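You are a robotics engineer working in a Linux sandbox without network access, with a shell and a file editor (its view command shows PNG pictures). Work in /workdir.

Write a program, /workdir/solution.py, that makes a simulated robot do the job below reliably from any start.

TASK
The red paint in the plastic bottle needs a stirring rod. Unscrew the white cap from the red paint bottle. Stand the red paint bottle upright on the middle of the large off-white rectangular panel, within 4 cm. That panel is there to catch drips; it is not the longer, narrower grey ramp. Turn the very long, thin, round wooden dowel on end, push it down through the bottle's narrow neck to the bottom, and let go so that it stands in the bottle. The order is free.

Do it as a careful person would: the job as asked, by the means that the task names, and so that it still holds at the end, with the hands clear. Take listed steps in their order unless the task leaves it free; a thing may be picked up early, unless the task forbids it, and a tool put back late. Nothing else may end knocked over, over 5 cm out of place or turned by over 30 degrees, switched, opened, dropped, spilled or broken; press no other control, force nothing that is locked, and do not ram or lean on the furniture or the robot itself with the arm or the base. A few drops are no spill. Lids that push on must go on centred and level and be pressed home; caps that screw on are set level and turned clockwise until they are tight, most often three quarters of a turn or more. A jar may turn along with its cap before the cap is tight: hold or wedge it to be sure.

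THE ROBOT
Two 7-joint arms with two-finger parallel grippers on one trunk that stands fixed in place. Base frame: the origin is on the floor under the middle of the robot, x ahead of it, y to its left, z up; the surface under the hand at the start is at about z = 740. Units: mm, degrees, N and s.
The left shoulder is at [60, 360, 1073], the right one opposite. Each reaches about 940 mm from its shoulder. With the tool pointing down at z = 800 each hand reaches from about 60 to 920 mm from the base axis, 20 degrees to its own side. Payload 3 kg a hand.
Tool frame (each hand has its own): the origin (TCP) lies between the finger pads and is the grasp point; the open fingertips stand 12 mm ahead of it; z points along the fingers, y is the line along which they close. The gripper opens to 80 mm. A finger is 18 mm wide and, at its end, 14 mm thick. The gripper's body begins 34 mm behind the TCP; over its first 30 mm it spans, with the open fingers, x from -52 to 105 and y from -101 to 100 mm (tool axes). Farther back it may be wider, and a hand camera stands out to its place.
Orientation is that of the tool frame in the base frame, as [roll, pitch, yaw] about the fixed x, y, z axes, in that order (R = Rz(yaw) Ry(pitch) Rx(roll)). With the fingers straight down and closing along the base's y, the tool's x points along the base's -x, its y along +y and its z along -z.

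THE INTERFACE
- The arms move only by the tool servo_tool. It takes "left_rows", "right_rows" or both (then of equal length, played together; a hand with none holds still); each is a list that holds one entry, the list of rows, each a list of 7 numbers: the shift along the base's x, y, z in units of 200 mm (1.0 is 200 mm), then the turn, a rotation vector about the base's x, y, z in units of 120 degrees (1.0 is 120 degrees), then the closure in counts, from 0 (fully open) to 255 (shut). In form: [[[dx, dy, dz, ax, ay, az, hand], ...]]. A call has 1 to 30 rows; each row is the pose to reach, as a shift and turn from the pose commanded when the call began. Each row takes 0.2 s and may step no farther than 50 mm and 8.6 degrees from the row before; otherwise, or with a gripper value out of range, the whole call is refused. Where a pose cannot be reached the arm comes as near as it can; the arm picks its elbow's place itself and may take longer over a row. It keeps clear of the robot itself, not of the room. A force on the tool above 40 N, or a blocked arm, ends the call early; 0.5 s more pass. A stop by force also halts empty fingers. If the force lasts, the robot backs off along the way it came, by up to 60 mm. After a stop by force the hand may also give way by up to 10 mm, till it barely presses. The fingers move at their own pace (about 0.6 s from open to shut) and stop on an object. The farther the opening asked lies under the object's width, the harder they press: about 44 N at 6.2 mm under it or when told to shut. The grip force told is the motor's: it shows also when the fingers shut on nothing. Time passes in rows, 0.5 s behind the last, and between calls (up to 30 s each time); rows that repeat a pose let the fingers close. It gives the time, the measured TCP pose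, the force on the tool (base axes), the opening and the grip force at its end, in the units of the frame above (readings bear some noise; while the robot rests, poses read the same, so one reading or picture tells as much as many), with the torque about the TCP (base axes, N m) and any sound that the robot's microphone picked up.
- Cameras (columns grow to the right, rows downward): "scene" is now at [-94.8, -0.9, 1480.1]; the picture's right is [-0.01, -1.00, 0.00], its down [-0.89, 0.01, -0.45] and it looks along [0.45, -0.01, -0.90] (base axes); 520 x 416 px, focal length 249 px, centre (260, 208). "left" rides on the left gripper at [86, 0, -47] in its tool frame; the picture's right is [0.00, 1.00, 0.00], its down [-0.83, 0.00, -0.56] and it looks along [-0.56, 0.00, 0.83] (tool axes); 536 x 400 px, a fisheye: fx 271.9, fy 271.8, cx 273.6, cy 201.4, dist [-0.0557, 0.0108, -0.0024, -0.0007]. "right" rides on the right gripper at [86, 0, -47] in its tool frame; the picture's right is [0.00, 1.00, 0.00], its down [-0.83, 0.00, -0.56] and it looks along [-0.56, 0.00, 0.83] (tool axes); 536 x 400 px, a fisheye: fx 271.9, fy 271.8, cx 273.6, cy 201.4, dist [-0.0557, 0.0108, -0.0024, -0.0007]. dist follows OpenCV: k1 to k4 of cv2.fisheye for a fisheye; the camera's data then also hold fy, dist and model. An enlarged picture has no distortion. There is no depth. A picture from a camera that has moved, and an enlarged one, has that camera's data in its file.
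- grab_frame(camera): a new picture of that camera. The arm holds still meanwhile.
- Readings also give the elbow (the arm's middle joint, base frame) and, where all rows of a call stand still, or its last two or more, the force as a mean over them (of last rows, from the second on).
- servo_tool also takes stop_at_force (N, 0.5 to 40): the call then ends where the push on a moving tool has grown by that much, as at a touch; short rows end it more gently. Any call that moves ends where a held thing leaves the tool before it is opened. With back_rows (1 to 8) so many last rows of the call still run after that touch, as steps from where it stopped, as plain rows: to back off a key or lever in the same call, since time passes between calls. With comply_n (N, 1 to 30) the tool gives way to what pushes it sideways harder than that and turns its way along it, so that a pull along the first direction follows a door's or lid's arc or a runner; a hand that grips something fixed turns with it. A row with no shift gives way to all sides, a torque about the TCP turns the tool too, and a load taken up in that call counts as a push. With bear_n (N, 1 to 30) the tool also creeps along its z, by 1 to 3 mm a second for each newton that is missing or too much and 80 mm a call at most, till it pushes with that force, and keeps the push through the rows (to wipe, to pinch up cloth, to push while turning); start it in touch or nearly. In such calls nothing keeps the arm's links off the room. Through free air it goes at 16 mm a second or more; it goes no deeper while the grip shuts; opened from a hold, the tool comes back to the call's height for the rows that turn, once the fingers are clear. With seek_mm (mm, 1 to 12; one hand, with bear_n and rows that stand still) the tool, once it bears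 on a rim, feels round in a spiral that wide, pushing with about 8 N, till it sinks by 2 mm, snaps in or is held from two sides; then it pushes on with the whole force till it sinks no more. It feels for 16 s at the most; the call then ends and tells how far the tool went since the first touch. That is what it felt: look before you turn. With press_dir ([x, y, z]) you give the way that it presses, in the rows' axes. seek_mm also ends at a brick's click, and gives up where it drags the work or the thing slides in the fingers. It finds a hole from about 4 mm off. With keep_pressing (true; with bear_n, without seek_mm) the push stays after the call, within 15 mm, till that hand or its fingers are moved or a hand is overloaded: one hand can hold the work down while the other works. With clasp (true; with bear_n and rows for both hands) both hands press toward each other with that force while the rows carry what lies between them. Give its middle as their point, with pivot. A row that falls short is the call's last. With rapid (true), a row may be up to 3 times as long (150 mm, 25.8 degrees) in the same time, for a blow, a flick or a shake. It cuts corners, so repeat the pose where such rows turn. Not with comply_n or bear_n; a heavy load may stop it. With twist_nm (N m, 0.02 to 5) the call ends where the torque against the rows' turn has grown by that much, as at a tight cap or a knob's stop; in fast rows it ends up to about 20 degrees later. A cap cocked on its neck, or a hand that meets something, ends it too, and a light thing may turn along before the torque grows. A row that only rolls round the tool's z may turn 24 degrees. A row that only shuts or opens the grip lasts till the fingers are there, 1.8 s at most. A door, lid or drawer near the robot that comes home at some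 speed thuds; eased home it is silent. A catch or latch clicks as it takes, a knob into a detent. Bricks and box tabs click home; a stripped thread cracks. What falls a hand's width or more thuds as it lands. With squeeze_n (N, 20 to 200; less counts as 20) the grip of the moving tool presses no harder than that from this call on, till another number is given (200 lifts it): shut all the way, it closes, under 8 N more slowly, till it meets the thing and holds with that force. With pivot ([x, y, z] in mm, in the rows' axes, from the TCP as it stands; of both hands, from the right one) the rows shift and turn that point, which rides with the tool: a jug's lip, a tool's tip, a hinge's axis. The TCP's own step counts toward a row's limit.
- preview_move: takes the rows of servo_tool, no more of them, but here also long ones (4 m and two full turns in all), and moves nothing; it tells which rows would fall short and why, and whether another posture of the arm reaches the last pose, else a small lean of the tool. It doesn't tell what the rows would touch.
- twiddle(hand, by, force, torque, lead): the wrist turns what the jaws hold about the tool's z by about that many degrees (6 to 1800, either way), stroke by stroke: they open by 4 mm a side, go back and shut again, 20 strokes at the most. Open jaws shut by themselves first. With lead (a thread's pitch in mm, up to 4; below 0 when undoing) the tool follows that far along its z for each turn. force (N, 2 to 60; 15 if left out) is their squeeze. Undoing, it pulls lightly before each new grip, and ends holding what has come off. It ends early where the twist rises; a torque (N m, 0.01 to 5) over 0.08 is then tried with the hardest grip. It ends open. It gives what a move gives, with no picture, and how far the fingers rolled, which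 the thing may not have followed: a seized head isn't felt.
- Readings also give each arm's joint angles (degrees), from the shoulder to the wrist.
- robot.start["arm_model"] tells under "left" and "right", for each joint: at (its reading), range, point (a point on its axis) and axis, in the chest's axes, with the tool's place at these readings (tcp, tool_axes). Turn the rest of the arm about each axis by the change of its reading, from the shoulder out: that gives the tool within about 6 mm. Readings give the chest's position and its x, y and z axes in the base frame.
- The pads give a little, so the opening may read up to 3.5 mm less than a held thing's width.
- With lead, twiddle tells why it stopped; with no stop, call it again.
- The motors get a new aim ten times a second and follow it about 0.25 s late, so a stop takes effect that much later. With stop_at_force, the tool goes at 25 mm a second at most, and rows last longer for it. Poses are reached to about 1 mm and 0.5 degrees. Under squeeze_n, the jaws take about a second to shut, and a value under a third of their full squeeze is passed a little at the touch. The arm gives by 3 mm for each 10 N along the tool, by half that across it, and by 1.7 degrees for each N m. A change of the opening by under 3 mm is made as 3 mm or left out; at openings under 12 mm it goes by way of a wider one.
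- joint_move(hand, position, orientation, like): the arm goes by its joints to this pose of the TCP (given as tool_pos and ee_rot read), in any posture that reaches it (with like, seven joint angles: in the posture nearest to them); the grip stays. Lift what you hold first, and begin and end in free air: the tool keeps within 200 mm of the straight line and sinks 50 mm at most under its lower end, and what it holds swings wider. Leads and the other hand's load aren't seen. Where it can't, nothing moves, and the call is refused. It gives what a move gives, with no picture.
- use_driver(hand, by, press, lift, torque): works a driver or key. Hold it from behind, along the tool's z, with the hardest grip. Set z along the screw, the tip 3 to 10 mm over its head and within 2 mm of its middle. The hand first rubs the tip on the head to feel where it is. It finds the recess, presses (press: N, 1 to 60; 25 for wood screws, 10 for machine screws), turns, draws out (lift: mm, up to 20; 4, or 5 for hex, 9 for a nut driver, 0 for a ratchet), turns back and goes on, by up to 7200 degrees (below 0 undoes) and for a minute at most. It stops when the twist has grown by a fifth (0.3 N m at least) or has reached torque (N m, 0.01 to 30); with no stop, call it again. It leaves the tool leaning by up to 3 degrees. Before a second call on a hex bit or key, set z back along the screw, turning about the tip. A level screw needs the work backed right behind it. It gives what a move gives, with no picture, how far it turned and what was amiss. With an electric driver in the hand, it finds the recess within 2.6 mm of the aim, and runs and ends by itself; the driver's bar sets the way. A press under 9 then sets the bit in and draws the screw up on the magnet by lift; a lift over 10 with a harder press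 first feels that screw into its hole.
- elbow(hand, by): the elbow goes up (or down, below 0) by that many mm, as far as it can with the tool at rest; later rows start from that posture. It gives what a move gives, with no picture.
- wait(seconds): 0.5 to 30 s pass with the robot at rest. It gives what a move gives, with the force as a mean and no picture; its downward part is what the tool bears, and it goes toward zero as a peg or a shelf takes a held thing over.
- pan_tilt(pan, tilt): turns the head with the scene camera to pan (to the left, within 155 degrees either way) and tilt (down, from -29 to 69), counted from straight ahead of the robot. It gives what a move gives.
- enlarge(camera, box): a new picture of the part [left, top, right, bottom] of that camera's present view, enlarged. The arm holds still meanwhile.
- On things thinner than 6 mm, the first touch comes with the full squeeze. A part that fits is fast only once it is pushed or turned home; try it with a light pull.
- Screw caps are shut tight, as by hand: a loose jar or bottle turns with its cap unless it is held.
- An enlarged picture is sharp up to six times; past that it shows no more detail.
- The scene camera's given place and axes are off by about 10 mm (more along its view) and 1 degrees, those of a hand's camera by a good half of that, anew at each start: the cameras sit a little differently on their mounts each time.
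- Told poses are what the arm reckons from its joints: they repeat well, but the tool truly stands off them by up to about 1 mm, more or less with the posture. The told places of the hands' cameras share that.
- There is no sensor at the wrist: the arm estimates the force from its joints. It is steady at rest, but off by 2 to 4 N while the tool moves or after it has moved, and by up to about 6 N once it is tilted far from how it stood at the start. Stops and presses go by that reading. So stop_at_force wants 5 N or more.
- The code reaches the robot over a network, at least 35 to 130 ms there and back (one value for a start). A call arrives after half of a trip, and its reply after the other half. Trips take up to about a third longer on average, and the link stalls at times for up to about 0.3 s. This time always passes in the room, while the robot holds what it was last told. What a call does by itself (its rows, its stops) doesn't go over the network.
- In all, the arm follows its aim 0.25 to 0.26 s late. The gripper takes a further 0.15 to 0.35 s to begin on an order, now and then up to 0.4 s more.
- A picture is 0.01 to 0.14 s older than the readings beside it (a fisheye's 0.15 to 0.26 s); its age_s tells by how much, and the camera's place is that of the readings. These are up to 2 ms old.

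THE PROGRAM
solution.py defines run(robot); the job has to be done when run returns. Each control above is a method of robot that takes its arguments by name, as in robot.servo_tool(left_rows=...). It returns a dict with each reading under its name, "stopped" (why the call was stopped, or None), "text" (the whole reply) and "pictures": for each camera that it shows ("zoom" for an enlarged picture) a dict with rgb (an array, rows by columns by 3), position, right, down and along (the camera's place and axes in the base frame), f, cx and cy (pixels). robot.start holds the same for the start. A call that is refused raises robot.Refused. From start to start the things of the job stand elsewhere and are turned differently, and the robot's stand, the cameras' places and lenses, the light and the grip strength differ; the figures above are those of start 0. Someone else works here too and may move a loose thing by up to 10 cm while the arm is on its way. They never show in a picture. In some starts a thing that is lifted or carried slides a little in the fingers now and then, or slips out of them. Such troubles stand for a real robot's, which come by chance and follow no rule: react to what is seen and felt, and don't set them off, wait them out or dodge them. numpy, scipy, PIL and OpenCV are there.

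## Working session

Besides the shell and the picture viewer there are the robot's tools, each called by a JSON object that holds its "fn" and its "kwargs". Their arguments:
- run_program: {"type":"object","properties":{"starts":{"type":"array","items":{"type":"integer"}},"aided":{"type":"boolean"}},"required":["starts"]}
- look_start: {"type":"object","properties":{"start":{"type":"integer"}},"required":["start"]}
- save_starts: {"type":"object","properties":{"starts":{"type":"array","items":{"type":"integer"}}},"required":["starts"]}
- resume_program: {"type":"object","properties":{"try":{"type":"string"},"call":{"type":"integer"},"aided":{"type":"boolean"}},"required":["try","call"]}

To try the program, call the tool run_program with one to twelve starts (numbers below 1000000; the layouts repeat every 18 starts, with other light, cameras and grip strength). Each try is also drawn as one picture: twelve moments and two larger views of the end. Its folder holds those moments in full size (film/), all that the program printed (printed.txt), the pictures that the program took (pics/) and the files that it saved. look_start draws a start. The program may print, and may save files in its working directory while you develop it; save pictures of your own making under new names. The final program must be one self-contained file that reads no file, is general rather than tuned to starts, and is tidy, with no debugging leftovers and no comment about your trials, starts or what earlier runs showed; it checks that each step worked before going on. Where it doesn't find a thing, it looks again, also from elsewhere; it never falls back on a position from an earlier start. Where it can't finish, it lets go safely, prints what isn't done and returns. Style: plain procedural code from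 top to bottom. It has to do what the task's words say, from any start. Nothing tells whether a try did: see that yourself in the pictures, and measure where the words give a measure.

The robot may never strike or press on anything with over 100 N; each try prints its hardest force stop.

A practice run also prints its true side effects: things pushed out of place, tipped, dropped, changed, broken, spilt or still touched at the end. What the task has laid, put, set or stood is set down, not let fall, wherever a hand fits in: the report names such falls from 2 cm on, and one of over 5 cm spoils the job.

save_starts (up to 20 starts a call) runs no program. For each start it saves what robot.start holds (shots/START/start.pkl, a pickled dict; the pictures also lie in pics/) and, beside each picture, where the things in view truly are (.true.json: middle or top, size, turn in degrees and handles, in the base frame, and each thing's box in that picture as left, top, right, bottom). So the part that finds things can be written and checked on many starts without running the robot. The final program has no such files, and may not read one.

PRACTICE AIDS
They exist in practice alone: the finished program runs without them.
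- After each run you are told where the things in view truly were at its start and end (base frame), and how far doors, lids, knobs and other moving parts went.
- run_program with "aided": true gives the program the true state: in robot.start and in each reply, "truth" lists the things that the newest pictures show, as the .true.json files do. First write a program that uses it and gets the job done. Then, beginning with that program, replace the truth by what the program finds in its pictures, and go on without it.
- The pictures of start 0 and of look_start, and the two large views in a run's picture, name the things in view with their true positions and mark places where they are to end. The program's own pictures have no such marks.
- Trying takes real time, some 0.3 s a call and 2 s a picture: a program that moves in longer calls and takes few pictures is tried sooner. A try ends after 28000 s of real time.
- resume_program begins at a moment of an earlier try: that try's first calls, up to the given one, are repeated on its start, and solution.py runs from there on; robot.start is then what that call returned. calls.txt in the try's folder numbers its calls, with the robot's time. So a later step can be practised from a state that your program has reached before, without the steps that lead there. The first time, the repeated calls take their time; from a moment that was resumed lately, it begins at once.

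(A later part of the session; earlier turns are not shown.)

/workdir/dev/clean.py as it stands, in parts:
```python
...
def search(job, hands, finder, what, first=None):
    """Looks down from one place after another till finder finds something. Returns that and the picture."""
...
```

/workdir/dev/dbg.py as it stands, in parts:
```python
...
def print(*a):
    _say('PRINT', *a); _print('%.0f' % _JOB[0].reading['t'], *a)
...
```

{"fn": "run_program", "kwargs": {"starts": [505,10042,10080,10077,10075,10087,10102,10103,10030,10120,10020,10028]}}

```text
start 505: the program ran to its end; ended at 259 s after 157 calls; force stops 0; side effects: none; picture: runs/041_start505/film.png
truly, at the start (base frame, mm): red paint bottle middle [334.0, -14.0, 806.0], turned 152.0 degrees; spare floor panel middle [465.0, 433.0, 744.0], turned -65.0 degrees; wooden dowel middle [400.0, -222.0, 742.0], turned -30.0 degrees; lid middle [334.0, -14.0, 862.0], turned 152.0 degrees; model skip middle [630.0, 5.0, 763.0], turned 0.0 degrees; paint brush middle [714.0, 291.0, 745.0], turned 5.0 degrees; spare wheel middle [620.0, -245.0, 751.0], turned -90.0 degrees
truly, at the end (base frame, mm): red paint bottle middle [457.0, 437.0, 814.0], turned 152.0 degrees; spare floor panel middle [465.0, 433.0, 744.0], turned -65.0 degrees; wooden dowel middle [456.0, 444.0, 892.0], turned -179.0 degrees; lid middle [421.0, -62.0, 754.0], turned 35.0 degrees; model skip middle [630.0, 5.0, 763.0], turned 0.0 degrees; model timber middle [685.0, -138.0, 747.0], turned -85.0 degrees; spare wheel middle [620.0, -245.0, 751.0], turned -90.0 degrees; model timber middle [710.0, -75.0, 747.0], turned -104.0 degrees; model timber middle [700.0, -160.0, 747.0], turned -86.0 degrees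; cup of nuts middle [755.0, 15.0, 770.0], turned -90.0 degrees
truly, parts that move: near cab door turns from 0 (shut) to 80 (open) degrees: 0 at the start, 0 to 0 on the way, 0 at the end; far cab door turns from 0 (shut) to 80 (open) degrees: 0 at the start, 0 to 0 on the way, 0 at the end; truck front wheels turns from 0 (shut) to 360 (open) degrees: -0 at the start, -0 to -0 on the way, -0 at the end; drill switch turns from 0 (shut) to 24 (open) degrees: -0 at the start, -0 to -0 on the way, -0 at the end
259 The open bottle stands on the panel with the dowel in it.

start 10042: the program ran to its end; ended at 233 s after 149 calls; force stops 0; side effects: none; picture: runs/041_start10042/film.png
truly, at the start (base frame, mm): red paint bottle middle [441.0, 38.0, 806.0], turned 60.0 degrees; spare floor panel middle [475.0, 386.0, 744.0], turned -82.0 degrees; wooden dowel middle [450.0, -222.0, 742.0], turned -30.0 degrees; lid middle [441.0, 38.0, 862.0], turned 60.0 degrees; model skip middle [680.0, 5.0, 763.0], turned 0.0 degrees; spare wheel middle [670.0, -245.0, 751.0], turned -90.0 degrees
truly, at the end (base frame, mm): red paint bottle middle [471.0, 387.0, 814.0], turned 58.0 degrees; spare floor panel middle [475.0, 386.0, 744.0], turned -82.0 degrees; wooden dowel middle [464.0, 387.0, 892.0], turned -179.0 degrees; lid middle [438.0, -50.0, 754.0], turned -58.0 degrees; model skip middle [680.0, 5.0, 763.0], turned 0.0 degrees
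truly, parts that move: near cab door turns from 0 (shut) to 80 (open) degrees: 0 at the start, 0 to 0 on the way, 0 at the end; far cab door turns from 0 (shut) to 80 (open) degrees: 0 at the start, 0 to 0 on the way, 0 at the end; truck front wheels turns from 0 (shut) to 360 (open) degrees: -0 at the start, -0 to -0 on the way, -0 at the end
233 The open bottle stands on the panel with the dowel in it.

start 10080: the program ran to its end; ended at 249 s after 151 calls; force stops 0; side effects: none; picture: runs/041_start10080/film.png
truly, at the start (base frame, mm): red paint bottle middle [396.0, 56.0, 806.0], turned -92.0 degrees; spare floor panel middle [472.0, 371.0, 744.0], turned -19.0 degrees; wooden dowel middle [450.0, -222.0, 742.0], turned -30.0 degrees; spare wheel middle [670.0, -245.0, 751.0], turned -90.0 degrees; model timber middle [750.0, -160.0, 747.0], turned -86.0 degrees; model timber middle [735.0, -138.0, 747.0], turned -85.0 degrees; model pallet middle [775.0, -255.0, 745.0], turned -99.0 degrees; green battery middle [680.0, -350.0, 750.0], turned -86.0 degrees; lid middle [396.0, 56.0, 862.0], turned -92.0 degrees; model timber middle [760.0, -75.0, 747.0], turned -104.0 degrees; far cab door middle [549.0, -545.0, 899.0], turned to 0.0 degrees (shut 0.0, open 80.0); model skip middle [680.0, 5.0, 763.0], turned 0.0 degrees; blue model drum middle [895.0, -150.0, 771.0], turned -90.0 degrees; model pallet middle [795.0, -375.0, 745.0], turned -69.0 degrees; model pallet middle [875.0, -290.0, 745.0], turned -117.0 degrees; blue model drum middle [908.0, -108.0, 771.0], turned -20.0 degrees
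truly, at the end (base frame, mm): red paint bottle middle [486.0, 380.0, 814.0], turned -93.0 degrees; spare floor panel middle [472.0, 371.0, 744.0], turned -19.0 degrees; wooden dowel middle [487.0, 387.0, 892.0], turned 175.0 degrees; lid middle [459.0, -71.0, 754.0], turned 152.0 degrees; model skip middle [680.0, 5.0, 763.0], turned 0.0 degrees; spare wheel middle [670.0, -245.0, 751.0], turned -90.0 degrees; model timber middle [735.0, -138.0, 747.0], turned -85.0 degrees; model timber middle [760.0, -75.0, 747.0], turned -104.0 degrees; model timber middle [750.0, -160.0, 747.0], turned -86.0 degrees
truly, parts that move: far cab door turns from 0 (shut) to 80 (open) degrees: 0 at the start, 0 to 0 on the way, 0 at the end; near cab door turns from 0 (shut) to 80 (open) degrees: 0 at the start, 0 to 0 on the way, 0 at the end; truck front wheels turns from 0 (shut) to 360 (open) degrees: -0 at the start, -0 to -0 on the way, -0 at the end
248 The open bottle stands on the panel with the dowel in it.

start 10077: the program ran to its end; ended at 273 s after 172 calls; force stops 0; side effects: none; picture: runs/041_start10077/film.png
truly, at the start (base frame, mm): red paint bottle middle [630.0, -131.0, 806.0], turned 89.0 degrees; spare floor panel middle [464.0, 434.0, 744.0], turned -109.0 degrees; wooden dowel middle [500.0, -272.0, 742.0], turned -30.0 degrees; lid middle [630.0, -131.0, 862.0], turned 89.0 degrees; far cab door middle [599.0, -595.0, 899.0], turned to 0.0 degrees (shut 0.0, open 80.0); near cab door middle [425.0, -595.0, 899.0], turned to 0.0 degrees (shut 0.0, open 80.0)
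truly, at the end (base frame, mm): red paint bottle middle [468.0, 433.0, 814.0], turned 85.0 degrees; spare floor panel middle [464.0, 434.0, 744.0], turned -109.0 degrees; wooden dowel middle [468.0, 427.0, 892.0], turned 179.0 degrees; lid middle [481.0, -72.0, 754.0], turned -27.0 degrees; model skip middle [730.0, -45.0, 763.0], turned 0.0 degrees
truly, parts that move: far cab door turns from 0 (shut) to 80 (open) degrees: 0 at the start, 0 to 0 on the way, 0 at the end; near cab door turns from 0 (shut) to 80 (open) degrees: 0 at the start, 0 to 0 on the way, 0 at the end; truck front wheels turns from 0 (shut) to 360 (open) degrees: -0 at the start, -0 to -0 on the way, -0 at the end
146 Setback: the dowel is not where it was.
272 The open bottle stands on the panel with the dowel in it.

start 10075: the program ran to its end; ended at 280 s after 172 calls; force stops 0; side effects: none; picture: runs/041_start10075/film.png
truly, at the start (base frame, mm): red paint bottle middle [512.0, 330.0, 806.0], turned -118.0 degrees; spare floor panel middle [479.0, 492.0, 744.0], turned -139.0 degrees; wooden dowel middle [500.0, -172.0, 742.0], turned -30.0 degrees; lid middle [512.0, 330.0, 862.0], turned -118.0 degrees; model skip middle [730.0, 55.0, 763.0], turned 0.0 degrees
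truly, at the end (base frame, mm): red paint bottle middle [481.0, 491.0, 814.0], turned -117.0 degrees; spare floor panel middle [479.0, 492.0, 744.0], turned -139.0 degrees; wooden dowel middle [480.0, 498.0, 892.0], turned -179.0 degrees; lid middle [475.0, -69.0, 754.0], turned 127.0 degrees; model skip middle [730.0, 55.0, 763.0], turned 0.0 degrees; spare wheel middle [720.0, -195.0, 751.0], turned -90.0 degrees; model timber middle [785.0, -88.0, 747.0], turned -85.0 degrees
truly, parts that move: near cab door turns from 0 (shut) to 80 (open) degrees: 0 at the start, 0 to 0 on the way, 0 at the end; far cab door turns from 0 (shut) to 80 (open) degrees: 0 at the start, 0 to 0 on the way, 0 at the end; truck front wheels turns from 0 (shut) to 360 (open) degrees: -0 at the start, -0 to -0 on the way, -0 at the end
280 The open bottle stands on the panel with the dowel in it.

start 10087: the program ran to its end; ended at 249 s after 159 calls; force stops 0; side effects: none; picture: runs/041_start10087/film.png
truly, at the start (base frame, mm): red paint bottle middle [454.0, 20.0, 806.0], turned -114.0 degrees; spare floor panel middle [496.0, 521.0, 744.0], turned -42.0 degrees; wooden dowel middle [500.0, -172.0, 742.0], turned -30.0 degrees; lid middle [454.0, 20.0, 862.0], turned -114.0 degrees; spare wheel middle [720.0, -195.0, 751.0], turned -90.0 degrees; model timber middle [785.0, -88.0, 747.0], turned -85.0 degrees; model timber middle [800.0, -110.0, 747.0], turned -86.0 degrees; model skip middle [730.0, 55.0, 763.0], turned 0.0 degrees; model timber middle [810.0, -25.0, 747.0], turned -104.0 degrees; model pallet middle [825.0, -205.0, 745.0], turned -99.0 degrees; green battery middle [730.0, -300.0, 750.0], turned -86.0 degrees; cup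 of nuts middle [855.0, 65.0, 770.0], turned -90.0 degrees; blue model drum middle [945.0, -100.0, 771.0], turned -90.0 degrees; blue model drum middle [958.0, -58.0, 771.0], turned -20.0 degrees; far cab door middle [599.0, -495.0, 899.0], turned to 0.0 degrees (shut 0.0, open 80.0); model pallet middle [845.0, -325.0, 745.0], turned -69.0 degrees
truly, at the end (base frame, mm): red paint bottle middle [485.0, 513.0, 814.0], turned -114.0 degrees; spare floor panel middle [496.0, 521.0, 744.0], turned -42.0 degrees; wooden dowel middle [484.0, 519.0, 892.0], turned -175.0 degrees; lid middle [479.0, -71.0, 754.0], turned 133.0 degrees; model skip middle [730.0, 55.0, 763.0], turned 0.0 degrees; spare wheel middle [720.0, -195.0, 751.0], turned -90.0 degrees; model timber middle [785.0, -88.0, 747.0], turned -85.0 degrees
truly, parts that move: far cab door turns from 0 (shut) to 80 (open) degrees: 0 at the start, 0 to 0 on the way, 0 at the end; near cab door turns from 0 (shut) to 80 (open) degrees: 0 at the start, 0 to 0 on the way, 0 at the end; truck front wheels turns from 0 (shut) to 360 (open) degrees: -0 at the start, -0 to -0 on the way, -0 at the end
249 The open bottle stands on the panel with the dowel in it.

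start 10102: the program ran to its end; ended at 260 s after 159 calls; force stops 0; side effects: none; picture: runs/041_start10102/film.png
truly, at the start (base frame, mm): red paint bottle middle [567.0, -95.0, 806.0], turned 23.0 degrees; spare floor panel middle [435.0, 119.0, 744.0], turned -74.0 degrees; wooden dowel middle [450.0, -272.0, 742.0], turned -30.0 degrees; lid middle [567.0, -95.0, 862.0], turned 23.0 degrees; far cab door middle [549.0, -595.0, 899.0], turned to 0.0 degrees (shut 0.0, open 80.0); spare wheel middle [670.0, -295.0, 751.0], turned -90.0 degrees; near cab door middle [375.0, -595.0, 899.0], turned to 0.0 degrees (shut 0.0, open 80.0); green battery middle [680.0, -400.0, 750.0], turned -86.0 degrees; model timber middle [735.0, -188.0, 747.0], turned -85.0 degrees; model timber middle [750.0, -210.0, 747.0], turned -86.0 degrees; model truck middle [462.0, -807.0, 885.0], turned -90.0 degrees; model skip middle [680.0, -45.0, 763.0], turned 0.0 degrees; model pallet middle [775.0, -305.0, 745.0], turned -99.0 degrees
truly, at the end (base frame, mm): red paint bottle middle [435.0, 115.0, 814.0], turned 23.0 degrees; spare floor panel middle [435.0, 119.0, 744.0], turned -74.0 degrees; wooden dowel middle [434.0, 122.0, 892.0], turned -178.0 degrees; model skip middle [680.0, -45.0, 763.0], turned 0.0 degrees; spare wheel middle [670.0, -295.0, 751.0], turned -90.0 degrees; model timber middle [735.0, -188.0, 747.0], turned -85.0 degrees; model timber middle [750.0, -210.0, 747.0], turned -86.0 degrees; model timber middle [760.0, -125.0, 747.0], turned -104.0 degrees
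truly, parts that move: far cab door turns from 0 (shut) to 80 (open) degrees: 0 at the start, 0 to 0 on the way, 0 at the end; near cab door turns from 0 (shut) to 80 (open) degrees: 0 at the start, 0 to 0 on the way, 0 at the end; truck front wheels turns from 0 (shut) to 360 (open) degrees: -0 at the start, -0 to -0 on the way, -0 at the end
142 Setback: the dowel is not where it was.
260 The open bottle stands on the panel with the dowel in it.

start 10103: the program ran to its end; ended at 235 s after 150 calls; force stops 0; side effects: none; picture: runs/041_start10103/film.png
truly, at the start (base frame, mm): red paint bottle middle [412.0, 50.0, 806.0], turned 3.0 degrees; spare floor panel middle [476.0, 311.0, 744.0], turned 21.0 degrees; wooden dowel middle [450.0, -222.0, 742.0], turned -30.0 degrees; lid middle [412.0, 50.0, 862.0], turned 3.0 degrees; spare wheel middle [670.0, -245.0, 751.0], turned -90.0 degrees; model timber middle [735.0, -138.0, 747.0], turned -85.0 degrees; model timber middle [750.0, -160.0, 747.0], turned -86.0 degrees; model skip middle [680.0, 5.0, 763.0], turned 0.0 degrees
truly, at the end (base frame, mm): red paint bottle middle [463.0, 316.0, 814.0], turned 4.0 degrees; spare floor panel middle [476.0, 311.0, 744.0], turned 21.0 degrees; wooden dowel middle [463.0, 322.0, 892.0], turned -177.0 degrees; lid middle [449.0, -64.0, 754.0], turned -112.0 degrees; model skip middle [680.0, 5.0, 763.0], turned 0.0 degrees; spare wheel middle [670.0, -245.0, 751.0], turned -90.0 degrees; model timber middle [735.0, -138.0, 747.0], turned -85.0 degrees; model timber middle [760.0, -75.0, 747.0], turned -104.0 degrees; model timber middle [750.0, -160.0, 747.0], turned -86.0 degrees
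truly, parts that move: near cab door turns from 0 (shut) to 80 (open) degrees: 0 at the start, 0 to 0 on the way, 0 at the end; far cab door turns from 0 (shut) to 80 (open) degrees: 0 at the start, 0 to 0 on the way, 0 at the end; truck front wheels turns from 0 (shut) to 360 (open) degrees: -0 at the start, -0 to -0 on the way, -0 at the end
235 The open bottle stands on the panel with the dowel in it.

start 10030: the program ran to its end; ended at 231 s after 147 calls; force stops 0; side effects: none; picture: runs/041_start10030/film.png
truly, at the start (base frame, mm): red paint bottle middle [567.0, -95.0, 806.0], turned 23.0 degrees; spare floor panel middle [435.0, 119.0, 744.0], turned -74.0 degrees; wooden dowel middle [450.0, -272.0, 742.0], turned -30.0 degrees; far cab door middle [549.0, -595.0, 899.0], turned to 0.0 degrees (shut 0.0, open 80.0); lid middle [567.0, -95.0, 862.0], turned 23.0 degrees; near cab door middle [375.0, -595.0, 899.0], turned to 0.0 degrees (shut 0.0, open 80.0); model skip middle [680.0, -45.0, 763.0], turned 0.0 degrees; spare wheel middle [670.0, -295.0, 751.0], turned -90.0 degrees; model truck middle [462.0, -807.0, 885.0], turned -90.0 degrees; yellow duster middle [773.0, 106.0, 740.0], its own corners [[673.0, 210.0, 741.0], [667.0, 12.0, 741.0], [866.0, 6.0, 742.0], [872.0, 203.0, 741.0]], 100% lying open; green battery middle [680.0, -400.0, 750.0], turned -86.0 degrees; cup of nuts middle [805.0, -35.0, 770.0], turned -90.0 degrees; paint brush middle [764.0, 241.0, 745.0], turned 5.0 degrees; truck front wheels middle [462.0, -615.0, 783.0], turned to -0.0 degrees (shut 0.0, open 360.0)
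truly, at the end (base frame, mm): red paint bottle middle [423.0, 105.0, 814.0], turned 22.0 degrees; spare floor panel middle [435.0, 119.0, 744.0], turned -74.0 degrees; wooden dowel middle [418.0, 108.0, 892.0], turned -178.0 degrees; lid middle [425.0, -191.0, 754.0], turned -91.0 degrees; stray screw middle [632.0, -107.0, 742.0], turned -106.0 degrees; spare wheel middle [670.0, -295.0, 751.0], turned -90.0 degrees; model skip middle [680.0, -45.0, 763.0], turned 0.0 degrees; model timber middle [735.0, -188.0, 747.0], turned -85.0 degrees; model timber middle [750.0, -210.0, 747.0], turned -86.0 degrees; model timber middle [760.0, -125.0, 747.0], turned -104.0 degrees; green battery middle [680.0, -400.0, 750.0], turned -86.0 degrees
truly, parts that move: far cab door turns from 0 (shut) to 80 (open) degrees: 0 at the start, 0 to 0 on the way, 0 at the end; near cab door turns from 0 (shut) to 80 (open) degrees: 0 at the start, 0 to 0 on the way, 0 at the end; truck front wheels turns from 0 (shut) to 360 (open) degrees: -0 at the start, -0 to -0 on the way, -0 at the end
231 The open bottle stands on the panel with the dowel in it.

start 10120: the program ran to its end; ended at 228 s after 147 calls; force stops 0; side effects: none; picture: runs/041_start10120/film.png
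truly, at the start (base frame, mm): red paint bottle middle [567.0, -95.0, 806.0], turned 23.0 degrees; spare floor panel middle [435.0, 119.0, 744.0], turned -74.0 degrees; wooden dowel middle [450.0, -272.0, 742.0], turned -30.0 degrees; lid middle [567.0, -95.0, 862.0], turned 23.0 degrees; spare wheel middle [670.0, -295.0, 751.0], turned -90.0 degrees; far cab door middle [549.0, -595.0, 899.0], turned to 0.0 degrees (shut 0.0, open 80.0); green battery middle [680.0, -400.0, 750.0], turned -86.0 degrees; near cab door middle [375.0, -595.0, 899.0], turned to 0.0 degrees (shut 0.0, open 80.0); model timber middle [735.0, -188.0, 747.0], turned -85.0 degrees; model timber middle [750.0, -210.0, 747.0], turned -86.0 degrees; model pallet middle [775.0, -305.0, 745.0], turned -99.0 degrees; model skip middle [680.0, -45.0, 763.0], turned 0.0 degrees; yellow duster middle [773.0, 106.0, 740.0], its own corners [[673.0, 210.0, 741.0], [667.0, 12.0, 741.0], [866.0, 6.0, 742.0], [872.0, 203.0, 741.0]], 100% lying open; model timber middle [760.0, -125.0, 747.0], turned -104.0 degrees; paint brush middle [764.0, 241.0, 745.0], turned 5.0 degrees
truly, at the end (base frame, mm): red paint bottle middle [431.0, 116.0, 814.0], turned 21.0 degrees; spare floor panel middle [435.0, 119.0, 744.0], turned -74.0 degrees; wooden dowel middle [430.0, 110.0, 892.0], turned 177.0 degrees; lid middle [430.0, -176.0, 754.0], turned -91.0 degrees; stray screw middle [632.0, -107.0, 742.0], turned -106.0 degrees; model skip middle [680.0, -45.0, 763.0], turned 0.0 degrees; spare wheel middle [670.0, -295.0, 751.0], turned -90.0 degrees; model timber middle [735.0, -188.0, 747.0], turned -85.0 degrees; model timber middle [750.0, -210.0, 747.0], turned -86.0 degrees; model timber middle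 [760.0, -125.0, 747.0], turned -104.0 degrees
truly, parts that move: far cab door turns from 0 (shut) to 80 (open) degrees: 0 at the start, 0 to 0 on the way, 0 at the end; near cab door turns from 0 (shut) to 80 (open) degrees: 0 at the start, 0 to 0 on the way, 0 at the end; truck front wheels turns from 0 (shut) to 360 (open) degrees: -0 at the start, -0 to -0 on the way, -0 at the end
228 The open bottle stands on the panel with the dowel in it.

start 10020: the program ran to its end; ended at 271 s after 173 calls; force stops 0; side effects: none; picture: runs/041_start10020/film.png
truly, at the start (base frame, mm): red paint bottle middle [547.0, 92.0, 806.0], turned -95.0 degrees; spare floor panel middle [531.0, 474.0, 744.0], turned -3.0 degrees; wooden dowel middle [500.0, -272.0, 742.0], turned -30.0 degrees; lid middle [547.0, 92.0, 862.0], turned -95.0 degrees
truly, at the end (base frame, mm): red paint bottle middle [524.0, 478.0, 814.0], turned -105.0 degrees; spare floor panel middle [531.0, 474.0, 744.0], turned -3.0 degrees; wooden dowel middle [524.0, 485.0, 892.0], turned 178.0 degrees; lid middle [468.0, -71.0, 754.0], turned 147.0 degrees; model skip middle [730.0, -45.0, 763.0], turned 0.0 degrees
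truly, parts that move: near cab door turns from 0 (shut) to 80 (open) degrees: 0 at the start, 0 to 0 on the way, 0 at the end; far cab door turns from 0 (shut) to 80 (open) degrees: 0 at the start, 0 to 0 on the way, 0 at the end; truck front wheels turns from 0 (shut) to 360 (open) degrees: -0 at the start, -0 to -0 on the way, -0 at the end; drill switch turns from 0 (shut) to 24 (open) degrees: -0 at the start, -0 to -0 on the way, -0 at the end
271 The open bottle stands on the panel with the dowel in it.

start 10028: the program ran to its end; ended at 216 s after 135 calls; force stops 0; side effects: none; picture: runs/041_start10028/film.png
truly, at the start (base frame, mm): red paint bottle middle [481.0, 37.0, 806.0], turned -3.0 degrees; spare floor panel middle [492.0, 364.0, 744.0], turned -66.0 degrees; wooden dowel middle [450.0, -222.0, 742.0], turned -30.0 degrees; lid middle [481.0, 37.0, 862.0], turned -3.0 degrees; spare wheel middle [670.0, -245.0, 751.0], turned -90.0 degrees; model timber middle [735.0, -138.0, 747.0], turned -85.0 degrees; model timber middle [750.0, -160.0, 747.0], turned -86.0 degrees; green battery middle [680.0, -350.0, 750.0], turned -86.0 degrees; far cab door middle [549.0, -545.0, 899.0], turned to 0.0 degrees (shut 0.0, open 80.0); model pallet middle [775.0, -255.0, 745.0], turned -99.0 degrees; model timber middle [760.0, -75.0, 747.0], turned -104.0 degrees; model skip middle [680.0, 5.0, 763.0], turned 0.0 degrees
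truly, at the end (base frame, mm): red paint bottle middle [492.0, 365.0, 814.0], turned -3.0 degrees; spare floor panel middle [492.0, 364.0, 744.0], turned -66.0 degrees; wooden dowel middle [486.0, 366.0, 892.0], turned 178.0 degrees; lid middle [459.0, -73.0, 754.0], turned -120.0 degrees; model skip middle [680.0, 5.0, 763.0], turned 0.0 degrees; spare wheel middle [670.0, -245.0, 751.0], turned -90.0 degrees; model timber middle [735.0, -138.0, 747.0], turned -85.0 degrees; model timber middle [760.0, -75.0, 747.0], turned -104.0 degrees; model timber middle [750.0, -160.0, 747.0], turned -86.0 degrees
truly, parts that move: far cab door turns from 0 (shut) to 80 (open) degrees: 0 at the start, 0 to 0 on the way, 0 at the end; near cab door turns from 0 (shut) to 80 (open) degrees: 0 at the start, 0 to 0 on the way, 0 at the end; truck front wheels turns from 0 (shut) to 360 (open) degrees: -0 at the start, -0 to -0 on the way, -0 at the end
216 The open bottle stands on the panel with the dowel in it.
```

```bash
cd /workdir; python3 dev/sum.py 041; for s in 10077 10102; do echo == $s; grep -E "find_dowel|see_dowel |choose_dowel|PRINT" runs/041_start$s/trace.txt | cut -c1-170; done; python3 - <<'EOF'
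import glob,re,collections,numpy as np
M=collections.defaultdict(list)
for f in glob.glob('runs/041_*/trace.txt'):
    for l in open(f):
        m=re.search(r'fit_bottle .*-> \(\[.*\], (-?[\d.]+)\) < (\w+)',l)
        if m: M[m.group(2)].append(float(m.group(1)))
for k,v in M.items(): print(k,len(v),np.sort(v)[:6],np.median(v), np.sort(v)[-3:])
print(np.sort(M['neck_shows']))
EOF
```

```text
041_start505 | 
041_start10020 | 198.5 SLID [  0.7  -7.3 -16.3] at [492.5  95.8 756. ] ; 213.0 SLID [ -0.2  -8.6 -15.9] at [498.4 150.  756. ]
041_start10028 | 141.0 TIP [-1.9  5.5 -2.7]
041_start10030 | 
041_start10042 | 
041_start10075 | 
041_start10077 | 145.8 Setback: the dowel is not where it was. ; 194.8 TIP [1.6 5.8 1.2]
041_start10080 | 
041_start10087 | 
041_start10102 | SOUND ['heard: thud'] ; 142.5 Setback: the dowel is not where it was.
041_start10103 | 
041_start10120 | 114.3 touch_down (, right, 761.00) -> 8.30 < put_cap_down ; 163.8 TIP [-0.7  8.1 -3.6]
== 10077
   5.2 find_dowel  -> ([ 435.7 -404.6], [ 577.1 -160.1]) < survey
 137.4 find_dowel  -> ([ 429.3 -396.9], [ 572.  -151.9]) < search
 137.4 choose_dowel_grip  -> ([ 474.9 -318.7], 239.80, 50.00) < pick_dowel
 143.4 see_dowel (, [ 474.9 -318.7], 239.80, 25) -> ([ 474.4 -318.4], 239.58, 87.38) < pinch_dowel
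 145.8 see_dowel RAISED the dowel is not where it was
 145.8 PRINT Setback: the dowel is not where it was.
 156.8 find_dowel  -> ([ 482.7 -347.1], [ 621.6 -101.5]) < search
 156.8 choose_dowel_grip  -> ([ 527.3 -268.3], 240.51, 50.00) < pick_dowel
 163.3 see_dowel (, [ 527.3 -268.3], 240.51, 25) -> ([ 527.  -268.1], 240.40, 87.15) < pinch_dowel
 165.6 see_dowel (, [ 528.6 -265.2], 240.40, 8) -> ([ 527.1 -264.4], 240.32, 91.42) < pinch_dowel
 170.4 see_dowel (, [ 527.1 -264.4], 240.32, 7) -> ([ 527.4 -264.5], 240.31, 91.42) < pinch_dowel
 272.5 PRINT The open bottle stands on the panel with the dowel in it.
== 10102
   5.0 find_dowel  -> ([ 381.2 -392.3], [ 522.2 -151.4]) < survey
 133.6 find_dowel  -> ([ 376.1 -397.4], [ 519.4 -152.4]) < search
 133.6 choose_dowel_grip  -> ([ 421.8 -319.2], 239.67, 50.00) < pick_dowel
 139.9 see_dowel (, [ 421.8 -319.2], 239.67, 25) -> ([ 423.4 -320.2], 239.51, 86.39) < pinch_dowel
 142.5 see_dowel RAISED the dowel is not where it was
 142.5 PRINT Setback: the dowel is not where it was.
 153.7 find_dowel  -> ([ 369.  -479.2], [ 510.7 -233.6]) < search
 153.7 choose_dowel_grip  -> ([ 429.2 -374.8], 240.01, 20.00) < pick_dowel
 160.3 see_dowel (, [ 429.2 -374.8], 240.01, 25) -> ([ 430.3 -375.5], 239.73, 116.39) < pinch_dowel
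 162.8 see_dowel (, [ 432.3 -371.9], 239.73, 8) -> ([ 431.9 -371.7], 239.74, 105.28) < pinch_dowel
 168.1 see_dowel (, [ 431.9 -371.7], 239.74, 7) -> ([ 431.7 -371.5], 239.84, -28.72) < pinch_dowel
 259.9 PRINT The open bottle stands on the panel with the dowel in it.
find_bottle 72 [-0.68 -0.66  0.33  0.34  0.35  0.41] 0.67 [0.92 0.92 0.94]
measure_camera 39 [0.89 0.93 0.93 0.93 0.93 0.93] 0.95 [0.96 0.96 0.96]
see_bottle 48 [0.78 0.81 0.84 0.88 0.91 0.91] 0.94 [0.96 0.96 0.96]
carry 188 [0.77 0.77 0.78 0.79 0.79 0.79] 0.88 [0.94 0.94 0.95]
neck_shows 24 [0.09 0.09 0.12 0.13 0.13 0.13] 0.8200000000000001 [0.93 0.93 0.95]
[0.09 0.09 0.12 0.13 0.13 0.13 0.66 0.7  0.73 0.73 0.78 0.8  0.84 0.85
 0.86 0.87 0.88 0.88 0.88 0.89 0.9  0.93 0.93 0.95]
```

```bash
cd /workdir; grep -n -B14 -A8 "SOUND" runs/041_start10102/trace.txt | cut -c1-200; echo; grep -n -B14 -A3 "8.30 < put_cap" runs/041_start10120/trace.txt | cut -c1-170; python3 - <<'EOF'
import glob,re,numpy as np
for f in sorted(glob.glob('runs/041_*/trace.txt')):
    out=[]
    for l in open(f):
        if 'fit_bottle' in l and '< neck_shows' in l:
            m=re.findall(r'\[([^\]]*)\]',l); a,b=[np.array(x.split(),float) for x in m[:2]]
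            out.append('%s d=%.0f m=%s'%(np.round(b-a),np.linalg.norm(b-a),re.search(r'\], (-?[\d.]+)\) <',l).group(1)))
    print(f[9:-10],' | '.join(out))
EOF
```

```text
96- 121.9   r [433.0, -171.0, 759.9] F[-0.6, 1.1, 0.6] gap 33.5 G0.1 q -5 25 23 146 -45 13 -29  
97- 123.1   r [433.0, -171.0, 759.9] F[-0.6, 1.1, 0.6] gap 52.5 G0.1 q -5 25 23 146 -45 13 -29  
98- 125.5   r [432.8, -170.8, 915.3] F[0.0, 0.5, -0.7] gap 52.5 G0.1 q -23 -9 52 152 13 34 -72  
99- 125.5 PIC 14 neck_shows<w 
100- 125.5 fit_bottle ({}, [497.9 -66.  740. ]) -> ([499.6 -78.7 732.6], 0.84) < neck_shows
101- 125.5 neck_shows  -> True < remove_cap
102- 125.5 dowel_stands  -> False < stand_dowel
103- 127.3   r [432.9, -170.9, 915.1] F[0.0, 0.5, -0.6] gap 79.6 G0.1 q -23 -9 52 152 13 34 -72  
104- 129.1   r [433.2, -171.0, 1059.8] F[1.2, 0.6, -0.2] gap 79.6 G0.1 q -17 -28 41 142 20 61 -80  
105- 133.6   r [412.0, -272.2, 1165.1] F[-0.5, -0.2, 0.1] gap 79.6 G0.1 q -38 -48 38 137 27 85 -12  
106- 133.6 PIC 15 search<look_for_dowel 
107- 133.6 find_dowel  -> ([ 376.1 -397.4], [ 519.4 -152.4]) < search
108- 133.6 choose_dowel_grip  -> ([ 421.8 -319.2], 239.67, 50.00) < pick_dowel
109- 135.1   r [411.9, -271.8, 1165.2] F[0.4, 0.1, 0.3] gap 30.4 G0.0 q -38 -48 38 137 27 85 -13  
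110:   SOUND ['heard: thud']
111- 138.3   r [421.9, -318.5, 1019.8] F[0.9, 0.9, -0.4] gap 30.4 G0.0 q -27 -34 33 154 21 56 -70  
112- 139.9   r [422.1, -318.9, 880.1] F[0.2, 0.2, 1.1] gap 30.4 G0.1 q -33 -11 44 162 16 26 -64  
113- 139.9 PIC 16 see_dowel<w 
114- 139.9 see_dowel (, [ 421.8 -319.2], 239.67, 25) -> ([ 423.4 -320.2], 239.51, 86.39) < pinch_dowel
115- 142.5   r [425.2, -316.7, 766.0] F[0.9, 1.4, -0.1] gap 30.4 G0.1 q -22 19 18 155 -47 8 -17  
116- 142.5 PIC 17 see_dowel<w 
117- 142.5 see_dowel RAISED the dowel is not where it was
118- 142.5 pinch_dowel RAISED the dowel is not where it was

82-  92.6   r [490.0, -71.1, 871.6] F[1.2, -1.3, -0.2] gap 29.0 G26.9 q -13 20 45 132 -24 35 -73  
83-  93.7   r [489.1, -71.3, 871.7] F[-0.2, -0.6, 0.4] gap 42.0 G0.3 q -13 20 45 133 -25 35 -73  
84-  97.2   r [489.5, -70.5, 871.8] F[-0.6, -0.5, 0.3] gap 42.0 G0.0 q 0 16 32 133 -16 33 -9  
85-  98.2   r [489.8, -70.7, 872.0] F[0.9, -1.0, 0.9] gap 28.8 G26.5 q 0 16 32 133 -16 33 -9  
86- 101.7   r [489.8, -71.2, 872.5] F[1.5, -1.2, 2.5] gap 28.8 G27.2 q -13 20 45 133 -25 34 -73  
87- 102.9   r [489.5, -71.1, 877.1] F[-0.5, -0.6, 0.4] gap 28.8 G26.4 q -13 19 46 133 -24 35 -74  
88- 104.8   r [489.0, -71.2, 910.2] F[-0.4, -0.6, -0.3] gap 28.6 G27.6 q -17 14 50 133 -17 38 -78  
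89- 104.8 choose_place  -> [ 430. -176.] < put_cap_down
90- 107.0   r [429.9, -175.9, 910.2] F[0.0, -0.9, -0.2] gap 28.6 G26.8 q -21 -9 50 153 12 33 -73  
91- 108.9   r [429.5, -175.3, 782.9] F[-1.5, 0.1, 0.6] gap 28.7 G27.2 q -10 20 29 149 -39 15 -34  
92- 110.4   r [429.9, -175.7, 769.2] F[-0.8, -0.2, 0.4] gap 28.6 G26.6 q -7 23 25 148 -43 14 -32  
93- 111.7   r [429.9, -175.7, 769.2] F[-0.5, -0.7, 0.5] gap 28.6 G26.9 q -7 23 25 148 -43 14 -32 stopped in row 3 (right hand): the force on the tool changed by as much a
94- 113.1   r [429.9, -175.7, 769.2] F[-0.6, -1.1, 0.8] gap 28.6 G26.8 q -7 23 25 148 -43 14 -32 stopped in row 5 (right hand): the force on the tool changed by as much a
95- 114.3   r [429.5, -175.2, 769.3] F[-0.9, -0.7, 0.5] gap 28.6 G26.7 q -6 23 24 148 -44 14 -30 stopped in row 3 (right hand): the force on the tool changed by as much a
96: 114.3 touch_down (, right, 761.00) -> 8.30 < put_cap_down
97- 115.7   r [429.4, -176.3, 769.4] F[-1.1, -0.9, 0.3] gap 33.6 G0.0 q -6 23 24 148 -44 14 -30  
98- 116.8   r [429.4, -176.3, 769.4] F[-1.1, -0.9, 0.3] gap 52.6 G0.1 q -6 23 24 148 -44 14 -30  
99- 119.0   r [428.9, -175.5, 914.8] F[-0.7, 0.0, -0.9] gap 52.6 G0.1 q -24 -11 53 153 16 34 -74  
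start10020 [-4. -7. -3.] d=8 m=0.12 | [-4. -3.  1.] d=5 m=0.88
start10028 [ 14.  22. -36.] d=44 m=0.80 | [-0. 11.  6.] d=12 m=0.93
start10030 [  3.  36. -16.] d=40 m=0.78 | [6. 8. 7.] d=12 m=0.90
start10042 [ 0. -3. -9.] d=10 m=0.09 | [ 0.  0. -4.] d=4 m=0.88
start10075 [ -1.  33. -20.] d=38 m=0.73 | [-1.  4. -0.] d=4 m=0.95
start10077 [ -6. -17. -18.] d=26 m=0.13 | [ -6. -13. -13.] d=19 m=0.85
start10080 [ -4. -15. -18.] d=24 m=0.13 | [ -4. -12. -14.] d=19 m=0.88
start10087 [ 5. -2.  3.] d=6 m=0.09 | [4. 1. 6.] d=7 m=0.87
start10102 [  5. -19. -18.] d=27 m=0.13 | [  2. -13.  -7.] d=15 m=0.84
start10103 [ 17. -23. -47.] d=55 m=0.70 | [-1. -4.  6.] d=7 m=0.86
start10120 [  9.  20. -33.] d=40 m=0.66 | [-1.  4.  0.] d=4 m=0.89
start505 [ -1.  37. -16.] d=40 m=0.73 | [-3. 10.  7.] d=12 m=0.93
```

```bash
cd /workdir; sed -n 84,97p runs/041_start10102/trace.txt | cut -c1-170; cat dev/show.py; python3 dev/show.py pics/x.png 2 041_start10102:14,15,16,17,18,19; cat runs/041_start10102/printed.txt; ls runs/041_start10102 runs/041_start10102/film
```

```text
 101.1   r [498.0, -65.8, 871.1] F[-0.5, 1.5, 0.4] gap 28.6 G27.1 q 0 18 32 131 -17 33 -8  
 104.8   r [497.4, -65.7, 871.9] F[-1.9, 1.0, 0.9] gap 28.6 G27.3 q -12 21 45 131 -26 36 -72  
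 106.0   r [497.7, -65.7, 876.8] F[-0.4, 0.7, -0.4] gap 28.6 G27.3 q -13 21 46 131 -25 36 -72  
 108.0   r [497.6, -65.9, 909.9] F[1.0, 0.1, 0.6] gap 28.6 G26.9 q -16 16 50 131 -19 40 -76  
 108.0 choose_place  -> [ 432.9 -171. ] < put_cap_down
 110.2   r [433.4, -171.3, 910.3] F[1.3, 0.0, 0.7] gap 28.6 G27.1 q -22 -8 50 152 11 33 -71  
 112.2   r [432.8, -171.2, 782.6] F[0.4, 0.2, 0.4] gap 28.6 G27.5 q -10 21 29 148 -40 15 -34  
 113.9   r [433.5, -170.9, 769.1] F[0.6, 0.7, 0.6] gap 28.6 G27.4 q -7 23 25 147 -43 14 -31  
 115.7   r [433.3, -171.1, 763.1] F[0.1, 0.5, 1.3] gap 28.6 G27.1 q -6 24 24 147 -44 13 -30  
 118.7   r [433.0, -171.0, 759.9] F[-0.8, 1.0, 0.8] gap 28.6 G27.0 q -5 25 23 146 -45 13 -29 stopped in row 12 (right hand): the force on the tool changed by as much as w
 120.3   r [433.0, -171.0, 759.9] F[-0.8, 1.0, 0.9] gap 28.6 G26.6 q -5 25 23 146 -45 13 -29 stopped in row 5 (right hand): the force on the tool changed by as much as wa
 120.3 touch_down (, right, 761.00) -> -1.10 < put_cap_down
 121.9   r [433.0, -171.0, 759.9] F[-0.6, 1.1, 0.6] gap 33.5 G0.1 q -5 25 23 146 -45 13 -29  
 123.1   r [433.0, -171.0, 759.9] F[-0.6, 1.1, 0.6] gap 52.5 G0.1 q -5 25 23 146 -45 13 -29  
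import pickle,sys,numpy as np,cv2
# show.py out cols run:idx ...
out,cols=sys.argv[1],int(sys.argv[2]); ims=[]
C={}
for a in sys.argv[3:]:
    r,i=a.split(':'); 
    if r not in C: C[r]=pickle.load(open(f'/workdir/runs/{r}/log.pkl','rb'))
    for j in i.split(','):
        l=C[r][int(j)]; im=np.zeros((416,536,3),np.uint8); p=l['pic']['rgb']; im[:p.shape[0],:p.shape[1]]=p
        cv2.putText(im,f"{r[4:]} {j} {l['tag']} {l['cam']}",(4,14),0,0.5,(0,255,0),1); ims.append(im)
while len(ims)%cols: ims.append(0*ims[0])
cv2.imwrite(out,np.vstack([np.hstack(ims[i:i+cols]) for i in range(0,len(ims),cols)])[...,::-1])
142 Setback: the dowel is not where it was.
260 The open bottle stands on the panel with the dowel in it.
runs/041_start10102:
calls.txt
film
film.png
log.pkl
pics
printed.txt
solution.py
trace.txt

runs/041_start10102/film:
00_0s.png
01_18s.png
02_34s.png
03_54s.png
04_76s.png
05_94s.png
06_112s.png
07_134s.png
08_159s.png
09_188s.png
10_226s.png
11_260s.png
```

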